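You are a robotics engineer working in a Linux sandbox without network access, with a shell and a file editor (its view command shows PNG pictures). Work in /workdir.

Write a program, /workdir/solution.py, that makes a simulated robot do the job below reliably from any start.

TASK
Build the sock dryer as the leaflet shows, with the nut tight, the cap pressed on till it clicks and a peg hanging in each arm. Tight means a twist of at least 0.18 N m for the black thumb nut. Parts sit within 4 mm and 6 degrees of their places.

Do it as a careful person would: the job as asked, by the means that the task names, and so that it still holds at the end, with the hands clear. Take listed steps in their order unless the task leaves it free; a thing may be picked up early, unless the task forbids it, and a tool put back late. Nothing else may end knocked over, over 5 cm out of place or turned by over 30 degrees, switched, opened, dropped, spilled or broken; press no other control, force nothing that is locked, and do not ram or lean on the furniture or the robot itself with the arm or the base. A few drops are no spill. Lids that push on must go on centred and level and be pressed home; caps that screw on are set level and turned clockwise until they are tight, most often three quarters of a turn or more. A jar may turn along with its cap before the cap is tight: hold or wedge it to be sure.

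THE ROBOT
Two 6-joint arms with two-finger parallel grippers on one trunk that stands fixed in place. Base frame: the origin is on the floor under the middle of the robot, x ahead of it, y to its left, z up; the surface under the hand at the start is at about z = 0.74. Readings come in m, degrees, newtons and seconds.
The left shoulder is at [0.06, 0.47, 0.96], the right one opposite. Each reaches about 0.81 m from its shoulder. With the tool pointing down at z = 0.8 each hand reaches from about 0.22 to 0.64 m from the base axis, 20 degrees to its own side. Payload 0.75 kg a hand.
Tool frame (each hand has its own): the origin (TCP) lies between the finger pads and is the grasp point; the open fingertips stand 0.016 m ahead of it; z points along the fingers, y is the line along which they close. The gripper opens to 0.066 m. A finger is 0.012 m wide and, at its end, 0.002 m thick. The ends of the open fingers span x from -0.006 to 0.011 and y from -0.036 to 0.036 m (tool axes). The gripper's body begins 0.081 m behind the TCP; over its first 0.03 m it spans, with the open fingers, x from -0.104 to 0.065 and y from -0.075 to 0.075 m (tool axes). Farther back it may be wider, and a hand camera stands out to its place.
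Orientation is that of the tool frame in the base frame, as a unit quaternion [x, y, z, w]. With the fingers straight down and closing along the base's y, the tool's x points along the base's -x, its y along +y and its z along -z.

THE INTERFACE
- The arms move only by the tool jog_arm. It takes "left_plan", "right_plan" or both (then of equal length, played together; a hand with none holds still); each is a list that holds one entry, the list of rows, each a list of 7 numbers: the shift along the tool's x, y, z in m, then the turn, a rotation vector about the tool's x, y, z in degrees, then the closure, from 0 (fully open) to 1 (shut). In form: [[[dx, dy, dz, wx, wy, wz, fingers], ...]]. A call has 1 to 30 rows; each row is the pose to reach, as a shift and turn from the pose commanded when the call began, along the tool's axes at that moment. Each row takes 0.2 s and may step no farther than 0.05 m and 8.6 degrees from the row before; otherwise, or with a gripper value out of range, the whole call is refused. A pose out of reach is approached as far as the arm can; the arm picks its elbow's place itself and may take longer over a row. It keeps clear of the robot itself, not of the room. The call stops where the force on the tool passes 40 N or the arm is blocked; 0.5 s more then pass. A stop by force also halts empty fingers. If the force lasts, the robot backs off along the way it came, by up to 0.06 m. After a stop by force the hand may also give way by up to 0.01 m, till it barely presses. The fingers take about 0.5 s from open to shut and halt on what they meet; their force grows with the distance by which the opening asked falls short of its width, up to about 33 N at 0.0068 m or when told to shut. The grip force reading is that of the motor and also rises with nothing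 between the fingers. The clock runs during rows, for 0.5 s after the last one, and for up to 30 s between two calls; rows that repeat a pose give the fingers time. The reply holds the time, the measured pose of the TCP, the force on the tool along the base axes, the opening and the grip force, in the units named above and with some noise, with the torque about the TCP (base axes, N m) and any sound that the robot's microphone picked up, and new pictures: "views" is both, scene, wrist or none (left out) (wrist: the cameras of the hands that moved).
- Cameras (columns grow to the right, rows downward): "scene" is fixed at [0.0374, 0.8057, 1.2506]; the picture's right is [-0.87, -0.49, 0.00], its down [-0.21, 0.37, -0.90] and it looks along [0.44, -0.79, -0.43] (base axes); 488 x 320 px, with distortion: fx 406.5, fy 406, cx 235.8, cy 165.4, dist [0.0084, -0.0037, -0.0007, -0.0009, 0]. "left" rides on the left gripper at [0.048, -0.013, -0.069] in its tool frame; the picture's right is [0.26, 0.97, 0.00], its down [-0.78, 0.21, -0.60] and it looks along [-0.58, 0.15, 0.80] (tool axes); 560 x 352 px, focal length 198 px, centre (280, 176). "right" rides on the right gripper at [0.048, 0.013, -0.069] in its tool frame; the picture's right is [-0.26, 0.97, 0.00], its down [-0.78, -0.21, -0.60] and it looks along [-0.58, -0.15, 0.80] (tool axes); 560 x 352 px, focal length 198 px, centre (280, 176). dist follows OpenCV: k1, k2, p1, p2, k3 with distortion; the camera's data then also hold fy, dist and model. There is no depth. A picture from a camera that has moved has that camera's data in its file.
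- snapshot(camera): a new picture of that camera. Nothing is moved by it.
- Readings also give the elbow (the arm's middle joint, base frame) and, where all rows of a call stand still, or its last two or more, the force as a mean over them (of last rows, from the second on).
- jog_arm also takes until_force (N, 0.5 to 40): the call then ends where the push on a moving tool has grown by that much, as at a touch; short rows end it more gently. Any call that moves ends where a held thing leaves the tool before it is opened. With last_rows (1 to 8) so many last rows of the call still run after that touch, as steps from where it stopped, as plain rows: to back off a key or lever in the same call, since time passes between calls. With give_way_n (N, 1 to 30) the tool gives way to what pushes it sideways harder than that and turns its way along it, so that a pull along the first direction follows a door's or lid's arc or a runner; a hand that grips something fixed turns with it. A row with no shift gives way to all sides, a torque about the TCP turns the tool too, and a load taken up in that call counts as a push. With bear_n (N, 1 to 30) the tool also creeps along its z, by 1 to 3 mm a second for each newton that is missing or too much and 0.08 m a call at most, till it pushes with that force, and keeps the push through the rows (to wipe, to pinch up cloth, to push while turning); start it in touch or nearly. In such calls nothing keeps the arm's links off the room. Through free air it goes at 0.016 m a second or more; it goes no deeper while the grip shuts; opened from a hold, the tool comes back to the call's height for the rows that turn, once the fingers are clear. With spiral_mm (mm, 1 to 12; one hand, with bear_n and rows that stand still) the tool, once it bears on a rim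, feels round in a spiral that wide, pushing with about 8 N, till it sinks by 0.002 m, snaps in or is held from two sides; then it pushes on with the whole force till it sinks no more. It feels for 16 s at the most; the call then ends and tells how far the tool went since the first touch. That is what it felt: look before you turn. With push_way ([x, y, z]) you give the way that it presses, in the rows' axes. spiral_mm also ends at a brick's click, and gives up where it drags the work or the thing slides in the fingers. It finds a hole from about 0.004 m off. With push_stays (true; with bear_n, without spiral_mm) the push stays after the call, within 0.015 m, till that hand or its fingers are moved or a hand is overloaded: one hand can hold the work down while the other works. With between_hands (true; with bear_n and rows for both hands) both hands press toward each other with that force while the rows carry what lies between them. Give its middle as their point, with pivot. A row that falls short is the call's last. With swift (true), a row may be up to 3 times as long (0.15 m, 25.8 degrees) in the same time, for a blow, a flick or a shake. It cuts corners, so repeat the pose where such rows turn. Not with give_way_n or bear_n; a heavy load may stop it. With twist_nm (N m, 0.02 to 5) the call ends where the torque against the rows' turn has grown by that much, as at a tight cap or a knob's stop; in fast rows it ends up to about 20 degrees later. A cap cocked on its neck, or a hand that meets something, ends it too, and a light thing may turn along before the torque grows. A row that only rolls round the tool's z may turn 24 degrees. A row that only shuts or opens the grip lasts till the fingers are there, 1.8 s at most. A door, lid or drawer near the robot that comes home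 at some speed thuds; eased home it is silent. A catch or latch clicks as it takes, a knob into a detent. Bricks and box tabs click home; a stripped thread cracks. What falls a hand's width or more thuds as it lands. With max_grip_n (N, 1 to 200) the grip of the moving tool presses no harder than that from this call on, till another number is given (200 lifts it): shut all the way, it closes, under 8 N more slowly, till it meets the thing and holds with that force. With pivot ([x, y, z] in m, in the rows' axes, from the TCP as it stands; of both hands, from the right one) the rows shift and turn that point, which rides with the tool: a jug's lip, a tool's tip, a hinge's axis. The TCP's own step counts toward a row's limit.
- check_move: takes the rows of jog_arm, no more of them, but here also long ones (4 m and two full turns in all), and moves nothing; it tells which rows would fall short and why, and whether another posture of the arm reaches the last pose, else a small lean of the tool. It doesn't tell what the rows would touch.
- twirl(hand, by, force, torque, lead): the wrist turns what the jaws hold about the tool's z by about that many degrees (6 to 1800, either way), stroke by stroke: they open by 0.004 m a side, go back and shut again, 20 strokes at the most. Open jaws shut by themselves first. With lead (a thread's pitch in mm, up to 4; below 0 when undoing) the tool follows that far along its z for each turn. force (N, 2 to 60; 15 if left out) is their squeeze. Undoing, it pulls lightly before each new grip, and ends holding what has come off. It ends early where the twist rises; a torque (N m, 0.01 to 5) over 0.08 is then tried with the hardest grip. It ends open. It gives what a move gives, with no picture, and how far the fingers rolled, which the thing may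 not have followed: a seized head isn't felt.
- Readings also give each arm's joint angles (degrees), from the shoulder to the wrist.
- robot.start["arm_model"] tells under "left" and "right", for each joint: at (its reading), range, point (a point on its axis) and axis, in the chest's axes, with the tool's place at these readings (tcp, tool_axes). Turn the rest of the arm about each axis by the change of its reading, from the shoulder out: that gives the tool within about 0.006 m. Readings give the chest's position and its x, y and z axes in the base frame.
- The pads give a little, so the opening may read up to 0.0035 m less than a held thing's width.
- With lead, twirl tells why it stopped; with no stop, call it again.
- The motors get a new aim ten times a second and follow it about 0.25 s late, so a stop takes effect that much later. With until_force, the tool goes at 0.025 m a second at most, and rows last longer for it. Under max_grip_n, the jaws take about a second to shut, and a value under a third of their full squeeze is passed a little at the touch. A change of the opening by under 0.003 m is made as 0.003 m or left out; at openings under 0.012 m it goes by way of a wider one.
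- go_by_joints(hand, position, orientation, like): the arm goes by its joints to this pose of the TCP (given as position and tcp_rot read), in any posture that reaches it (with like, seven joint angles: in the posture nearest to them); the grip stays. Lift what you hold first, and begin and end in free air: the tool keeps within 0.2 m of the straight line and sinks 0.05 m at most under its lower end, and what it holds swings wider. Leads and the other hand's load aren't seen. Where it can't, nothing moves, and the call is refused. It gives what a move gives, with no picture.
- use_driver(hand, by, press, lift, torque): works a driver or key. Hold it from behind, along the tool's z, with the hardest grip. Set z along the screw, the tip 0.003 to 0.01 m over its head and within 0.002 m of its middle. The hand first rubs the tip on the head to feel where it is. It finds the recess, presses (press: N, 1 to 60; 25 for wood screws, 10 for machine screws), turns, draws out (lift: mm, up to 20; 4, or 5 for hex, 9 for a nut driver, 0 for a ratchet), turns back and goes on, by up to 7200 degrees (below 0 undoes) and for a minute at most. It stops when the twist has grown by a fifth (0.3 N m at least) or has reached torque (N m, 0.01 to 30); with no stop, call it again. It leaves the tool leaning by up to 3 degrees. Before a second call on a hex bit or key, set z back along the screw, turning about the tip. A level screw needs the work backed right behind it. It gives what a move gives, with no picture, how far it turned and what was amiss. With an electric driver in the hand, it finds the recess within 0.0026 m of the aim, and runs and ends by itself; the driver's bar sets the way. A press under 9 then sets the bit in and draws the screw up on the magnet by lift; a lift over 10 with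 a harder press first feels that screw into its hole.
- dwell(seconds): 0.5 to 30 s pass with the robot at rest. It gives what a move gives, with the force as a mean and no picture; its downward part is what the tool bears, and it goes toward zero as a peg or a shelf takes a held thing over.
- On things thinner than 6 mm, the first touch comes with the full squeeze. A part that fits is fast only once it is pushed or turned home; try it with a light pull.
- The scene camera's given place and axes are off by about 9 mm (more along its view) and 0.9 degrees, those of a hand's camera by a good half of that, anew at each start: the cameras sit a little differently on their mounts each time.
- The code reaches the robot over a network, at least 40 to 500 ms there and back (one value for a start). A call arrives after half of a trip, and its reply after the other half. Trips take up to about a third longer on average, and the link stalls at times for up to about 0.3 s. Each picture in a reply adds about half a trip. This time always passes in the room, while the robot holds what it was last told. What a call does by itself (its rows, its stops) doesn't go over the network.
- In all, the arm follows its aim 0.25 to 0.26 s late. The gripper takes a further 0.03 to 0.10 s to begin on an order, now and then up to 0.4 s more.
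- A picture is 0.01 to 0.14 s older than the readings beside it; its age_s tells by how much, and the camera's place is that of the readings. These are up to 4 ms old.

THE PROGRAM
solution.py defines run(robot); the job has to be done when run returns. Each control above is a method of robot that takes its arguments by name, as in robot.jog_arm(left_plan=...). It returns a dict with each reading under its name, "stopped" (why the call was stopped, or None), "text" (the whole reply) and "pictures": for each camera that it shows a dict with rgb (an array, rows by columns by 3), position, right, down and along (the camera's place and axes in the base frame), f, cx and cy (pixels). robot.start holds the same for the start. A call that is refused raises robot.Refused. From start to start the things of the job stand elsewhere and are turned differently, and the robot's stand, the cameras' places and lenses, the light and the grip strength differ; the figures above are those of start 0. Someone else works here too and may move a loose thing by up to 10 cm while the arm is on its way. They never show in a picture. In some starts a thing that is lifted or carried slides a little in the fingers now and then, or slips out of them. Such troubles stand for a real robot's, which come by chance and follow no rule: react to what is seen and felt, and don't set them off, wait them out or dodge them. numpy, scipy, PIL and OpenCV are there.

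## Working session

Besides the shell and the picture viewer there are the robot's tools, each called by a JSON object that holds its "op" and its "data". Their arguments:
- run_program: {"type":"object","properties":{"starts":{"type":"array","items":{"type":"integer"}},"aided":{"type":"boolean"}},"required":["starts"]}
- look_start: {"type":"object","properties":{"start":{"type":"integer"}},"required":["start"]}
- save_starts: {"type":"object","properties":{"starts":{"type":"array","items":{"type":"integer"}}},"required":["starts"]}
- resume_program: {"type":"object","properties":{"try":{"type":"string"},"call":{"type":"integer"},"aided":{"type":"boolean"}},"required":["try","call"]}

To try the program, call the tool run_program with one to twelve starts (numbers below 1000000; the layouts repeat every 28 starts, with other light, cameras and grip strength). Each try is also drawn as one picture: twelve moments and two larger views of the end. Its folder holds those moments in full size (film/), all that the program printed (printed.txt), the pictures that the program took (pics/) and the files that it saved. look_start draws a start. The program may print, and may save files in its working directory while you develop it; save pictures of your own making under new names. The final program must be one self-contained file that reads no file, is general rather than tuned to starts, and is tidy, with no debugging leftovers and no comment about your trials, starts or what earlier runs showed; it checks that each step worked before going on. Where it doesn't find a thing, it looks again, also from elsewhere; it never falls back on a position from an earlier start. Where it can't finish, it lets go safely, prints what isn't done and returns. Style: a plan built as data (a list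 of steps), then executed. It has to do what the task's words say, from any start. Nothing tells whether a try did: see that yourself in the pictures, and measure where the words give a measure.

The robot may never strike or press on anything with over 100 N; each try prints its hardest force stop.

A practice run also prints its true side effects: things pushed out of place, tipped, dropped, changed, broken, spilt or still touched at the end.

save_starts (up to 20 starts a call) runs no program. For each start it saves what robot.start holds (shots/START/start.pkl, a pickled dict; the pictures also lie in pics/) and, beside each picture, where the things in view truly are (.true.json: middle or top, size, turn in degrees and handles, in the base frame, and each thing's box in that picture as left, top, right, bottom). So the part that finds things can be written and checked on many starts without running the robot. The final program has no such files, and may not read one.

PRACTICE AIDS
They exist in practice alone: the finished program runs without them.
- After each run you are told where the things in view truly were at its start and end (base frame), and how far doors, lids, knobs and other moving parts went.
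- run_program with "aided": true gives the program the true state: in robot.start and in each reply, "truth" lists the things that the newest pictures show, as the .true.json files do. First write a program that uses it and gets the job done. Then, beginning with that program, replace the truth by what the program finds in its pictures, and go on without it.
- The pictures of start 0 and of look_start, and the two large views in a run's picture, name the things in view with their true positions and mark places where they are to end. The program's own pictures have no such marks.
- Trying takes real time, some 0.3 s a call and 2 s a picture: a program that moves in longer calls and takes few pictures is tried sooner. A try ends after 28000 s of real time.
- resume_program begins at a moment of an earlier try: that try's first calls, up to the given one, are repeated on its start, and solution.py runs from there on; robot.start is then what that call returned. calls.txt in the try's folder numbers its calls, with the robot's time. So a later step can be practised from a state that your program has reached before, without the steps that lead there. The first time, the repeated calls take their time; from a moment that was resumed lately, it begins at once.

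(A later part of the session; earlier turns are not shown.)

```bash
cd /workdir; ls; wc -l src/*; cat src/a_math.py src/b_shapes.py
```

```text
ba0.pkl
ck.py
ck_h014.pkl
ck_n019.pkl
conv.py
cr.py
dev.py
e1.py
e10.py
e11.py
e2.py
e3.py
e4.py
e5.py
e6.py
e7.py
e8.py
e9.py
ed1.py
ev.py
ev0a.txt
ev0b.txt
evs.py
ex6.py
ex7.py
ex_lib.py
geo0.py
kin0.py
lg.py
lib1.py
mk.py
model0.py
mont.py
o1.txt
o2.txt
off.py
old
pics
pv.py
replay.py
runs
s1.py
s2.py
s3.py
s4.py
s5.py
s6.py
s7.py
s8.py
s9.py
sh.py
shots
solution.py
src
st.py
start0
t10.py
t11.py
t12.py
t13.py
t14.py
t15.py
t16.py
t17.py
t18.py
t19.py
t20.py
t21.py
t22.py
t23.py
t24.py
t25.py
t26.py
t27.py
t28.py
t29.py
t30.py
t31.py
t32.py
t33.py
t34.py
t35.py
t36.py
t37.py
t38.py
t39.py
t40.py
t41.py
t42.py
t43.py
t44.py
t45.py
t46.py
t47.py
t48.py
t49.py
t50.py
t51.py
t8.py
t9.py
tab.py
v
   131 src/a_math.py
   155 src/b_shapes.py
    78 src/c_models.py
   235 src/d_arm.py
   226 src/e_vision.py
   174 src/f_search.py
   379 src/g_plan.py
   220 src/h_work.py
   308 src/i_build.py
    62 src/j_plan.py
  1968 total
from collections import namedtuple
from contextlib import suppress
from functools import cache, cached_property
from itertools import product

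import cv2
import numpy as np
from scipy.linalg import block_diag
from scipy.ndimage import uniform_filter
from scipy.sparse.csgraph import dijkstra
from scipy.spatial.transform import Rotation

DEG = np.pi / 180
EYE = np.eye(4)


# ---------------------------------------------------------------- poses (4 x 4, or stacks of them)

def turn(axis, angle):
    """Rotation about x, y or z (0, 1, 2)."""
    angle = np.asarray(angle, float)
    T = np.tile(EYE, angle.shape + (1, 1))
    i, j = (axis + 1) % 3, (axis + 2) % 3
    T[..., i, i] = T[..., j, j] = np.cos(angle)
    T[..., j, i] = np.sin(angle)
    T[..., i, j] = -T[..., j, i]
    return T


def at(x=0.0, y=0.0, z=0.0):
    """Translation."""
    p = np.stack(np.broadcast_arrays(x, y, z), -1)
    T = np.tile(EYE, p.shape[:-1] + (1, 1))
    T[..., :3, 3] = p
    return T


def pose(six):
    """Pose from a shift and a rotation vector."""
    six = np.asarray(six, float)
    T = at(six[..., 0], six[..., 1], six[..., 2])
    T[..., :3, :3] = Rotation.from_rotvec(six[..., 3:].reshape(-1, 3)).as_matrix().reshape(six.shape[:-1] + (3, 3))
    return T


def six(T):
    """Shift and rotation vector of a pose."""
    w = Rotation.from_matrix(T[..., :3, :3].reshape(-1, 3, 3)).as_rotvec()
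    return np.concatenate([T[..., :3, 3], w.reshape(T.shape[:-2] + (3,))], -1)


def inv(T):
    return np.linalg.inv(T)


def carry(T, points):
    """Points (n x 3) taken along by a pose."""
    return points @ np.swapaxes(T[..., :3, :3], -1, -2) + T[..., None, :3, 3]


def norm(v):
    return np.linalg.norm(v, axis=-1)


def apart(A, B):
    """Distance and angle between two poses."""
    d = six(inv(A) @ B)
    return norm(d[..., :3]), norm(d[..., 3:])


def near(A, B, distance, degrees):
    shift, angle = apart(A, B)
    return shift < distance and angle < degrees * DEG


def about(points, T):
    """The motion T, made about some points in place of the origin."""
    shift = at(*np.moveaxis(points, -1, 0))
    return shift @ T @ inv(shift)


def blend(A, B, count):
    """Poses along the straight way from A (left out) to B."""
    return A @ pose(np.linspace(0, 1, count + 1)[1:, None] * six(inv(A) @ B))


def wrap(angle, period=2 * np.pi):
    return (angle + period / 2) % period - period / 2


def ramp(x, zero, one):
    return np.clip((x - zero) / (one - zero), 0, 1)


def grid(*axes):
    """All combinations of the given values, one array for each."""
    return [a.ravel() for a in np.meshgrid(*axes, indexing='ij')]


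# ---------------------------------------------------------------- kinematics

SHOULDER = np.array([0.06, 0.47, 0.96])
UPPER_ARM, ELBOW_OFFSET, FOREARM, WRIST = 0.3, 0.05955, 0.3, 0.1998
LOW = np.array([-175, -104, 2, -175, -105, -175]) * DEG
HIGH = np.array([175, 70, 178, 175, 122, 175]) * DEG
FLANGE = at(WRIST) @ turn(1, 90 * DEG)
DOWN = turn(1, 180 * DEG)


def links(q, shoulder):
    """Frames of upper arm, forearm and tool."""
    upper = shoulder @ turn(2, q[..., 0]) @ turn(1, q[..., 1])
    fore = upper @ at(ELBOW_OFFSET, 0, UPPER_ARM) @ turn(1, q[..., 2] - 90 * DEG)
    tool = fore @ at(FOREARM) @ turn(0, q[..., 3]) @ turn(1, q[..., 4]) @ turn(0, q[..., 5]) @ FLANGE
    return upper, fore, tool


def joints_for(tool, shoulder):
    """Both postures of the wrist that reach a pose (nan where it is out of reach)."""
    W = inv(shoulder) @ tool @ inv(FLANGE)
    x, y, z = np.moveaxis(W[..., :3, 3], -1, 0)
    r, upper = np.hypot(x, y), np.hypot(UPPER_ARM, ELBOW_OFFSET)
    d = np.hypot(r, z)
    cosine = (upper ** 2 + d ** 2 - FOREARM ** 2) / (2 * upper * d)
    lean = np.arctan2(r, z) - np.arccos(np.where(abs(cosine) < 1, cosine, np.nan))
    pitch = np.arctan2(upper * np.cos(lean) - z, r - upper * np.sin(lean))
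    waist, lift = np.arctan2(y, x), lean - np.arctan2(ELBOW_OFFSET, UPPER_ARM)
    M = turn(1, -pitch) @ turn(2, -waist) @ W
    bend = np.arccos(np.clip(M[..., 0, 0], -1, 1))
    return np.stack([np.stack([waist, lift, pitch + 90 * DEG - lift, np.arctan2(s * M[..., 1, 0], -s * M[..., 2, 0]),
                               s * bend, np.arctan2(s * M[..., 0, 1], s * M[..., 0, 2])], -1) for s in (1, -1)])


# ---------------------------------------------------------------- shapes

ROOM = 0.03
# Styles of edges: a rounded one shows only in outline, and an absent one marks a face as plain.
SHARP, ROUNDED, ABSENT = 0, 1, -1


def ring(radius, z, corners=36, x=0.0, y=0.0, start=0.0):
    a = start + np.arange(corners) * 2 * np.pi / corners
    return np.c_[x + radius * np.cos(a), y + radius * np.sin(a), np.full(corners, z)]


def oblong(x0, x1, y0, y1, z):
    return np.array([[x0, y0, z], [x1, y0, z], [x1, y1, z], [x0, y1, z]], float)


def unit(v):
    return v / norm(v)[..., None]


def along(a, b, step):
    """Evenly spread points between a and b."""
    count = int(norm(b - a) / step + 0.37) + 1
    return a + (b - a) * ((np.arange(count) + 0.5) / count)[:, None]


def depth_in(solids, points):
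    """How far each point lies inside each convex solid (below 0: outside)."""
    planes = solids.reshape(-1, 4).astype(np.float32)
    heights = planes[:, :3] @ points.T.astype(np.float32) + planes[:, 3:]
    return -heights.reshape(solids.shape[:2] + (-1,)).max(1).T


class Shape:
    """Edge samples (point, direction, two face normals, style), skin samples (point, normal) and convex solids."""

    def __init__(self, step, colour=None):
        self.step, self.colour = step, colour
        self.edges, self.skin, self.solids, self.balls, self.corners = [], [], [], [], []

    def line(self, a, b, normal, other, style=SHARP):
        self.edges += [[*p, *unit(b - a), *normal, *other, style] for p in along(a, b, self.step)]

    def hole(self, outline, up=1, style=SHARP):
        for a, b in zip(outline, np.roll(outline, -1, 0)):
            self.line(a, b, (0, 0, up), (0, 0, up), style)
        return self

    def loft(self, low, high, rims=(True, True), sides=True, solid=True):
        """A convex body between two level outlines."""
        count, middle = len(low), (low + high) / 2
        out = unit(np.cross(np.roll(middle, -1, 0) - middle, high - low))
        for i in range(count):
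            j = (i + 1) % count
            for outline, up, drawn in zip((low, high), (-1, 1), rims):
                if drawn:
                    self.line(outline[i], outline[j], (0, 0, up), out[i])
            if sides:
                self.line(low[i], high[i], out[i - 1], out[i], ROUNDED if count >= 12 else SHARP)
            for a, b in zip(along(low[i], high[i], 0.005), along(low[j], low[j] + high[i] - low[i], 0.005)):
                if count < 16 or i % 2:
                    self.skin += [[*p, *out[i]] for p in along(a, b, 0.005)]
        if solid:
            few = slice(None, None, max(1, count // 12))
            normals = np.r_[out[few], [[0, 0, -1], [0, 0, 1]]]
            planes = np.c_[normals, -(normals * np.r_[low[few], low[:1], high[:1]]).sum(1)]
            planes[:-2, 3] += 0.03 * norm(low[0] - low.mean(0)) * (count >= 12)
            self.solids.append(planes[np.arange(14) % len(planes)])
            self.corners += [*low[few], *high[few]]
            self.balls.append([*middle.mean(0), norm(np.r_[low, high] - middle.mean(0)).max()])
            for outline, up in ((low, -1), (high, 1)):
                x, y = grid(*[along(outline[:, k].min()[None], outline[:, k].max()[None], 0.005)[:, 0] for k in (0, 1)])
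                face = np.c_[x, y, np.full(len(x), outline[0, 2])]
                self.skin += [[*p, 0, 0, up] for p in face[depth_in(self.solids[-1][None], face)[:, 0] > -1e-4]]
        return self

    def box(self, x0, x1, y0, y1, z0, z1, **options):
        return self.loft(oblong(x0, x1, y0, y1, z0), oblong(x0, x1, y0, y1, z1), **options)

    def post(self, radius, z0, z1, corners=36, x=0.0, **options):
        return self.loft(ring(radius, z0, corners, x), ring(radius, z1, corners, x), **options)

    def done(self, bores=()):
        """Drops the samples that lie inside the body or over a bore (x, radius)."""
        for name in ('edges', 'skin', 'solids', 'balls', 'corners'):
            setattr(self, name, np.array(getattr(self, name), float))
        points, split = self.edges[:, :3], 4e-4 * (self.edges[:, 6:9] - self.edges[:, 9:12])
        buried = np.maximum(depth_in(self.solids, points + split), depth_in(self.solids, points - split)).max(1)
        self.edges = self.edges[(buried < 1e-4) | (self.edges[:, 12] == ROUNDED)]
        keep = depth_in(self.solids, self.skin[:, :3] + 5e-4 * self.skin[:, 3:]).max(1) < 0
        for x, radius in bores:
            keep &= np.hypot(self.skin[:, 0] - x, self.skin[:, 1]) > radius
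        self.skin = self.skin[keep]
        return self

    @cached_property
    def field(self):
        low, high = self.corners.min(0) - ROOM, self.corners.max(0) + ROOM
        cell = norm(high - low) / 150
        axes = [np.arange(a, b, cell) for a, b in zip(low, high)]
        depth = [depth_in(self.solids, np.transpose(grid([x], *axes[1:]))).max(1) for x in axes[0]]
        return low.astype(np.float32), np.float32(1 / cell), -np.reshape(depth, [len(a) for a in axes])

    def distance(self, points):
        """How near the nearest of these points comes to the shape, up to ROOM (below 0: inside)."""
        low, scale, values = self.field
        cells = (points - low) * scale + 0.5
        cells = cells[((cells >= 0) & (cells < values.shape)).all(1)].astype(np.int32)
        return values[tuple(cells.T)].min(initial=ROOM)


class Body:
    """Something with a pose T. It may ride on a base, and it may have a home pose from which it strays little."""
    base = home = None

    def __init__(self, local, base=None):
        self.local, self.base = local, base

    @property
    def T(self):
        return self.base.T @ self.local if self.base else self.local

    @property
    def place(self):
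        return self.T[:3, 3]

    def ride(self, base):
        self.local, self.base = inv(base.T) @ self.T if base else self.T, base
        return self

    def chain(self):
        return [self] + (self.base.chain() if self.base else [])


class Thing(Body):
    """A body with a shape."""

    def __init__(self, kind, local, base=None):
        super().__init__(local, base)
        self.kind, self.shape, self.rating = kind, SHAPES[kind], 0

    def skin(self):
        return np.c_[carry(self.T, self.shape.skin[:, :3]), self.shape.skin[:, 3:] @ self.T[:3, :3].T]

    def points(self, shrink=0):
        skin = self.shape.skin
        return carry(self.T, skin[:, :3] - shrink * skin[:, 3:] if shrink else np.r_[skin[:, :3], self.shape.corners])

    def solids(self):
        return self.shape.solids @ inv(self.T)

    def balls(self):
        return np.c_[carry(self.T, self.shape.balls[:, :3]), self.shape.balls[:, 3]]
```

```bash
cd /workdir; cat src/c_models.py src/d_arm.py
```

```text
# ---------------------------------------------------------------- the parts and the gripper

TABLE, BOARD = 0.740, 0.749
BOARD_SPAN, TABLE_EDGE, LEAFLET = (-0.195, 0.1345, -0.44, 0.4395), -0.24, (0.17, -0.03)
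BASE_RADIUS, BASE_TOP, HEXAGON_TOP, MAST_TOP = 0.071, 0.761, 0.926, 0.971
SOCKET, TENON, RING = 0.020, -0.051, 0.041
RACK = at(0.0755, -0.175 - 0.047 * np.arange(6), 0.789) @ turn(2, np.pi / 2)


def make_parts():
    """Board, rim and mast have their origin under the mast, the parts at their middle."""
    board = Shape(0.008).box(*BOARD_SPAN, TABLE, BOARD, rims=(False, True), sides=False)
    board.skin = []
    for x in (0.0161, 0.0681):
        board.box(x - 0.004, x + 0.004, 0.1554, 0.4245, BOARD, 0.7696, rims=(False, True))
    board.box(0.0582, 0.0922, -0.4352, -0.1502, 0.7995, 0.8065)
    for y in (-0.4352, -0.158):
        board.box(0.0582, 0.0922, y, y + 0.0078, BOARD, 0.7995, rims=(False, False))

    rim = Shape(0.008).box(*BOARD_SPAN, TABLE, BOARD, rims=(False, True), sides=False).hole(ring(BASE_RADIUS, BASE_TOP, 60)[::-1])

    mast = Shape(0.004).post(BASE_RADIUS, BOARD, BASE_TOP, 60, rims=(False, True)).post(0.0068, 0.769, 0.924, 6, rims=(False, False))
    mast.loft(ring(BASE_RADIUS, BASE_TOP, 12), ring(0.01, 0.769, 12), rims=(False, False), sides=False)
    mast.post(0.0039, 0.928, MAST_TOP, 12, rims=(False, True))

    dish = Shape(0.003, 'teal').loft(ring(0.0395, -0.021, 60), ring(0.046, -0.0011, 60), solid=False).hole(ring(0.0427, -0.0011, 60))
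    dish.post(0.0395, -0.021, -0.0164, 60, rims=(False, False), sides=False).hole(ring(0.0394, -0.0164, 60))
    for a in np.arange(12) * 30 * DEG:
        wall = [carry(turn(2, a), oblong(r - 0.003, r - 0.001, -0.26 * r, 0.26 * r, z)) for r, z in ((0.0415, -0.0164), (0.045, -0.0011))]
        dish.loft(*wall, rims=(False, False), sides=False)
    dish.post(0.0127, -0.0164, 0.021, rims=(False, True)).hole(ring(0.007, 0.021, 24)).hole(ring(0.007, -0.021, 24), -1)

    sleeve = Shape(0.003, 'white').post(0.013, -0.021, 0.021).hole(ring(0.007, 0.021, 24)).hole(ring(0.007, -0.021, 24), -1)

    hub = Shape(0.003, 'teal').post(0.029, -0.0117, 0.0117, 48)
    hub.hole(ring(0.0069, 0.0117, 6, start=30 * DEG)).hole(ring(0.0069, -0.0117, 6, start=30 * DEG), -1)
    for a in np.arange(6) * 60 * DEG:
        hub.hole(carry(turn(2, a), oblong(SOCKET - 0.0045, SOCKET + 0.0045, -0.0045, 0.0045, 0.0117)))
    for radius in (SOCKET - 0.0042, SOCKET + 0.0046):
        hub.hole(ring(radius, -0.0117), -1, ABSENT)

    arm = Shape(0.003, 'white').box(-0.055, 0.03, -0.0046, 0.0046, 0.0031, 0.016).box(-0.055, -0.047, -0.0043, 0.0043, -0.0145, 0.0031)
    arm.post(0.0132, 0.0031, 0.016, x=RING).hole(ring(0.0074, 0.016, 24, RING)).hole(ring(0.0074, 0.0031, 24, RING), -1)

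    disc = Shape(0.003, 'yellow').post(0.0271, -0.0047, 0.0047, 48).hole(ring(0.0042, 0.0047, 16)).hole(ring(0.0042, -0.0047, 16), -1)

    nut = Shape(0.003, 'black').post(0.0156, -0.0018, 0.008).post(0.0075, -0.008, -0.0018, rims=(True, False)).hole(ring(0.004, 0.008, 16))

    cap = Shape(0.003, 'teal').post(0.0085, -0.010, 0.004, rims=(True, False)).loft(ring(0.0085, 0.004), ring(0.005, 0.01), rims=(False, True))

    peg = Shape(0.003, 'pink').post(0.011, 0.018, 0.0287).box(-0.0054, 0.0054, -0.0036, 0.0036, -0.018, 0.018, rims=(False, False))
    peg.loft(oblong(-0.0038, 0.0038, -0.0036, 0.0036, -0.03), oblong(-0.0054, 0.0054, -0.0036, 0.0036, -0.018), rims=(True, False))

    return dict(board=board.done(), rim=rim.done(), mast=mast.done(), dish=dish.done([(0, 0.008)]), sleeve=sleeve.done([(0, 0.008)]),
                hub=hub.done([(0, 0.008)]), arm=arm.done([(RING, 0.008)]), disc=disc.done([(0, 0.005)]),
                nut=nut.done([(0, 0.005)]), cap=cap.done(), peg=peg.done())


def make_hand():
    """One finger (its inner face at y = 0) and the gripper's body, in the tool frame."""
    tip, waist = oblong(-0.001, 0.011, 0, 0.002, 0.016), oblong(-0.013, 0.025, 0.004, 0.021, -0.04)
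    bulge, root = oblong(-0.016, 0.034, 0.004, 0.026, -0.05), oblong(-0.018, 0.034, 0.005, 0.027, -0.063)
    finger = Shape(0.02).loft(waist, tip).loft(bulge, waist).loft(root, bulge).box(-0.018, 0.025, 0.005, 0.027, -0.081, -0.063)
    body = Shape(0.02).box(-0.026, 0.03, -0.075, 0.075, -0.124, -0.081).box(-0.032, 0.032, -0.032, 0.032, -0.225, -0.124)
    body.box(-0.104, -0.026, -0.024, 0.024, -0.14, -0.094).box(0.03, 0.065, -0.025, 0.025, -0.09, -0.064)
    return dict(finger=finger.done(), palm=body.done())


def hand_at(tool, width):
    """Body and fingers of a gripper."""
    return [Thing('palm', tool)] + [Thing('finger', tool @ side @ at(0, width / 2)) for side in (EYE, np.diag([1.0, -1, 1, 1]))]


SHAPES = make_parts() | make_hand()
FINGER, PALM = SHAPES['finger'], SHAPES['palm']
OPEN, PAD = 0.066, np.array([0.005, 0, 0.011])


# ---------------------------------------------------------------- arms

SAG = np.array([0, 1.16, 1.03, 3, 1, 0]) * DEG
FRICTION = np.array([0.12, 0.275, 0.34, 0.15, 0.15, 0.15]) * DEG
FRICTION_PER_LOAD = np.array([0, 0.5, 0, 0, 1, 0]) * DEG
STIFFNESS = np.array([73, 260, 245, 41, 120, 10])
# How far an arm may be from its drawing: base pose, joint zeros, bending under load, camera mount.
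ERROR_SIZES = np.r_[0.04, 0.04, 0.004, np.array([0.3, 0.3, 5, 0.6, 0.5, 0.5, 3.5, 2, 3, 0.1, 0.3, 0.5, 0.5, 0.8, 0.1]) * DEG,
                    0.0035, 0.0035, 0.007, np.full(3, 0.35 * DEG)]
GRIP_FORCE = 30


class Setback(Exception):
    """A step didn't go as planned."""


class Blocked(Setback):
    """No move was made."""


def nudges(count):
    return np.r_[np.zeros((1, count)), np.eye(count) * 1e-5]


class Arm(Body):
    """One arm: its readings, its true kinematics as far as learnt, and moves that allow for sag and friction."""

    def __init__(self, robot, side):
        self.robot, self.side, self.way = robot, side, 1 if side == 'left' else -1
        self.signs = np.array([-self.way, 1, 1, -self.way, 1, -self.way])
        self.shoulder = at(*SHOULDER * [1, self.way, 1])
        self.mount = at(0.0477, -0.0126 * self.way, -0.0685) @ turn(2, 165.17 * DEG * self.way) @ turn(1, 36.62 * DEG) @ turn(2, -90 * DEG)
        self.errors, self.drift, self.sightings, self.trail = np.zeros(len(ERROR_SIZES)), EYE, [], []
        self.other = self.held = self.lost = self.command = self.way_out = None
        self.closure, self.slack, self.bias, self.sounds = 0.0, np.zeros(6), np.zeros(6), ''
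        self.whim, self.anchored = np.zeros((2, 6)), False
        self.read(robot.start)

    @property
    def local(self):
        return self.tool(self.q)

    def slopes(self, q, point=np.zeros(3)):
        """Where a point of the tool is by the drawing, and how each joint moves it."""
        places = (links(q[..., None, :] + nudges(6), self.shoulder)[2] @ [*point, 1])[..., :3]
        return places[..., 0, :], (places[..., 1:, :] - places[..., :1, :]) / 1e-5

    def read(self, reply):
        """Takes the joint angles from a reply, sharpened by its reading of the tool's place."""
        q = np.delete(reply[self.side + '_joint angles'], 2) * DEG * self.signs
        place, J = self.slopes(q)
        self.q = q + J @ np.linalg.solve(J.T @ J + np.eye(3) * 0.03, reply[self.side + '_position'] - place)
        self.width, self.force, self.torque = (reply[f'{self.side}_{name}'] for name in ('width', 'contact_force', 'torque'))

    def call(self, control, **arguments):
        try:
            reply = getattr(self.robot, control)(**arguments)
        except self.robot.Refused as refusal:
            self.command = None
            raise Blocked(f'the {self.side} arm cannot go on ({refusal})')
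        for arm in (self, self.other):
            arm.read(reply)
            arm.sounds += str(reply.get('heard', ''))
            if reply['stopped'] or any('out of reach' in key for key in reply):
                arm.command = None
        for arm in (self, self.other):
            if arm.held and (arm.width < max(0.3 * arm.grip - 0.002, 0.002) or arm is self and 'left the tool' in str(reply['stopped'])):
                arm.lost, arm.held = arm.held.ride(None), None
                raise Setback(f'the {arm.lost.kind} slipped out of the {arm.side} hand')
        return reply

    def heard_click(self):
        """Whether something has clicked home and not popped off since."""
        return max(self.sounds.rfind('click'), self.sounds.rfind('snap')) > self.sounds.rfind('pop')

    def twist(self, point):
        """The torque on the tool about the upright through a point."""
        return (self.torque + np.cross(self.place - point, self.force))[2]

    def loads(self, q):
        """Gravity's torque on each joint, as a lever of the hand's weight."""
        upper, fore, tool = links(q, self.shoulder)
        elbow, wrist, hand = fore[..., :3, 3], carry(fore, np.array([[FOREARM, 0, 0]]))[..., 0, :], tool[..., :3, 3]
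        hand = (hand + wrist) / 2 - wrist
        roll = fore @ turn(0, q[..., 3])
        levers = [(upper[..., :3, 1], hand + 1.6 * (wrist - elbow) + 2.6 * (elbow - upper[..., :3, 3])),
                  (upper[..., :3, 1], hand + 1.6 * (wrist - elbow)), (fore[..., :3, 0], hand), (roll[..., :3, 1], hand)]
        torques = [axis[..., 1] * lever[..., 0] - axis[..., 0] * lever[..., 1] for axis, lever in levers]
        return np.stack([0 * torques[0], *torques, 0 * torques[0]], -1)

    def frames(self, q, errors=None):
        """Where upper arm, forearm and tool truly are at these readings."""
        e = self.errors if errors is None else errors
        return links(q + e[..., 6:12] + e[..., 12:18] * self.loads(q), self.drift @ self.shoulder @ pose(e[..., :6]))

    def tool(self, q):
        return self.frames(q)[2]

    def camera(self, q, errors=None):
        e = self.errors if errors is None else errors
        return self.frames(q, e)[2] @ self.mount @ pose(e[..., 18:])

    def learn(self):
        """Fits the arm's errors to the camera poses that the pictures have shown."""
        q, seen, weights = map(np.array, zip(*self.sightings))
        self.drift = EYE
        for _ in range(4):
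            miss = six(inv(self.camera(q, self.errors + nudges(len(self.errors))[:, None])) @ seen)
            J = np.moveaxis(miss[0] - miss[1:], 0, -1) / 1e-5
            surprise = np.einsum('ni,nij,nj->n', miss[0], weights, miss[0])
            JW = np.swapaxes(J, 1, 2) @ weights / (1 + surprise / max(12, 2 * np.median(surprise)))[:, None, None]
            self.errors = self.errors + np.linalg.solve((JW @ J).sum(0) + np.diag(ERROR_SIZES ** -2),
                                                        (JW @ miss[0][..., None]).sum(0)[:, 0] - self.errors / ERROR_SIZES ** 2)

    def postures(self, tool):
        """The readings at which the tool truly has this pose, for both postures of the wrist."""
        q = joints_for(tool, self.drift @ self.shoulder @ pose(self.errors[:6])) - self.errors[6:12]
        return q - self.errors[12:18] * self.loads(q - self.errors[12:18] * self.loads(q))

    def points(self, q, width=None):
        """The whole arm, with what it holds, as an obstacle."""
        upper, fore, tool = self.frames(q)
        rod = np.concatenate([ring(0.038, z, 10) for z in np.linspace(0, 0.3, 16)])
        hand = [thing.points()[::3] for thing in hand_at(tool, width or self.width)]
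        load = [Thing(self.held.kind, tool @ self.held.local).points()] if self.held else []
        return np.concatenate([*hand, *load, carry(upper, rod), carry(fore @ turn(1, 90 * DEG), rod)])

    def between(self, path, step):
        """The path, cut into pieces over which no part of the hand goes farther than the step."""
        out = [path[0]]
        for a, b in zip(path, path[1:]):
            tools = links(np.linspace(a, b, 9), self.shoulder)[2]
            shift, angle = apart(tools[:-1], tools[1:])
            size = max(8 * shift.max() / step, 8 * angle.max() / (step * 2.9), abs(b - a).max() / (step * 4.5))
            out += list(np.linspace(a, b, int(size) + 2)[1:])
        return np.array(out)

    def trace(self, tools, q):
        """The postures that lead on from q along a row of tool poses, or None where the arm can't follow them smoothly."""
        path = [q]
        for both in np.swapaxes(self.postures(np.array(tools)), 0, 1):
            path.append(min(path[-1] + wrap(both - path[-1]), key=lambda q: abs(q - path[-1]).sum()))
        path = np.array(path)
        return path[1:] if ((path[1:] > LOW) & (path[1:] < HIGH)).all() and abs(np.diff(path, axis=0)).max() < 25 * DEG else None

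    def line(self, q, tools, step=0.008):
        """The postures that lead on from q through some tool poses in straight lines."""
        line = [self.tool(q)]
        for T in tools:
            shift, angle = apart(line[-1], T)
            line += list(blend(line[-1], T, int(max(shift, 0.3 * angle) / step) + 1))
        path = self.trace(line[1:], q)
        if path is None:
            raise Setback(f'the {self.side} arm cannot reach that far')
        return path

    def anchor(self):
        """After a stop the commanded pose is unknown: commands the pose where the arm stands, or else guesses that it is that."""
        if self.command is None:
            aim = self.q - SAG * self.loads(self.q) + self.bias
            T = links(aim, self.shoulder)[2]
            self.anchored = False
            with suppress(Blocked):
                self.call('go_by_joints', hand=self.side, position=T[:3, 3].tolist(), like=np.insert(aim * self.signs / DEG, 2, 0).tolist(),
                          orientation=Rotation.from_matrix(T[:3, :3]).as_quat().tolist())
                self.anchored = True
            self.command, self.slack = aim, np.zeros(6)

    def play(self, aims, step=0.045, **options):
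        """Commands a row of postures. Tells whether all of them ran."""
        self.anchor()
        aims = self.between([self.command, *aims], step)[1:]
        for i in range(0, len(aims), 30):
            part, start = aims[i:i + 30], links(self.command, self.shoulder)[2]
            rows = np.c_[six(inv(start) @ links(part, self.shoulder)[2]) / [1, 1, 1, DEG, DEG, DEG], np.full(len(part), self.closure)]
            self.command = part[-1]
            self.call('jog_arm', **{self.side + '_plan': [rows.tolist()]}, **options)
            if self.command is None:
                return False
        return True

    def follow(self, path, step=0.035, **options):
        """Makes the soft joints follow straight pieces between postures. Tells whether they were not stopped."""
        self.anchor()
        path, aims = self.between([self.q, *path], step), []
        for before, q, load in zip(path, path[1:], self.loads(path[1:])):
            self.slack = np.clip(self.slack + (q - before) / (0.08 * DEG), -1, 1)
            aims.append(q - SAG * load + (FRICTION + FRICTION_PER_LOAD * abs(load)) * self.slack + self.bias)
        return self.play([*aims, aims[-1]], **options)

    def go(self, path):
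        if not self.follow(path):
            raise Setback(f'the {self.side} arm was stopped')

    def glide(self, *tools, step=0.008):
        self.go(self.line(self.q, tools, step))

    def settle(self, tool, tolerance, tries=3):
        """Goes to a pose in free air and corrects till the readings show it there."""
        for _ in range(tries):
            path = self.line(self.q, [tool])
            self.go(path)
            miss = path[-1] - self.q
            self.bias = np.clip(self.bias + 0.8 * miss - 0.3 * np.clip(miss, -0.4 * DEG, 0.4 * DEG), -2 * DEG, 2 * DEG)
            if norm((self.place - tool[:3, 3]) * [1, 1, 0.5]) < tolerance:
                break

    def push(self, tools, point, forces, step=0.006):
        """Aims at these poses, and so much beyond them that a point of the tool pushes with these forces."""
        path = np.array([self.line(self.q, [tool], 0.02)[-1] for tool in tools])
        give = (self.slopes(path, point)[1] @ np.array(forces, float)[..., None])[..., 0] / STIFFNESS
        return self.play(path - SAG * self.loads(path) + self.bias + give, step)

    def fingers(self, width, force=200):
        """Opens to a width, or at 0 grips with a force."""
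        self.anchor()
        self.closure = 1 - min(float(width) / OPEN, 1)
        self.play([self.command], max_grip_n=force)

    def take(self, part, aim, grasp, width):
        """Grips a part, having aimed the tool at a pose. Tells whether it is between the fingers."""
        miss = pose(six(about(-PAD, inv(self.T) @ aim)) * [1, 0, 1, 0, 1, 0])
        self.fingers(0, GRIP_FORCE)
        self.call('dwell', seconds=0.5)
        if max(width - 0.007, 0.003) < self.width < width + 0.003:
            self.held, self.grip = part, width
            part.base, part.local, part.home = self, about(PAD, miss) @ inv(grasp), None
        return self.held is part

    def release(self, width):
        part, self.held = self.held.ride(None), None
        self.fingers(width)
        return part
```

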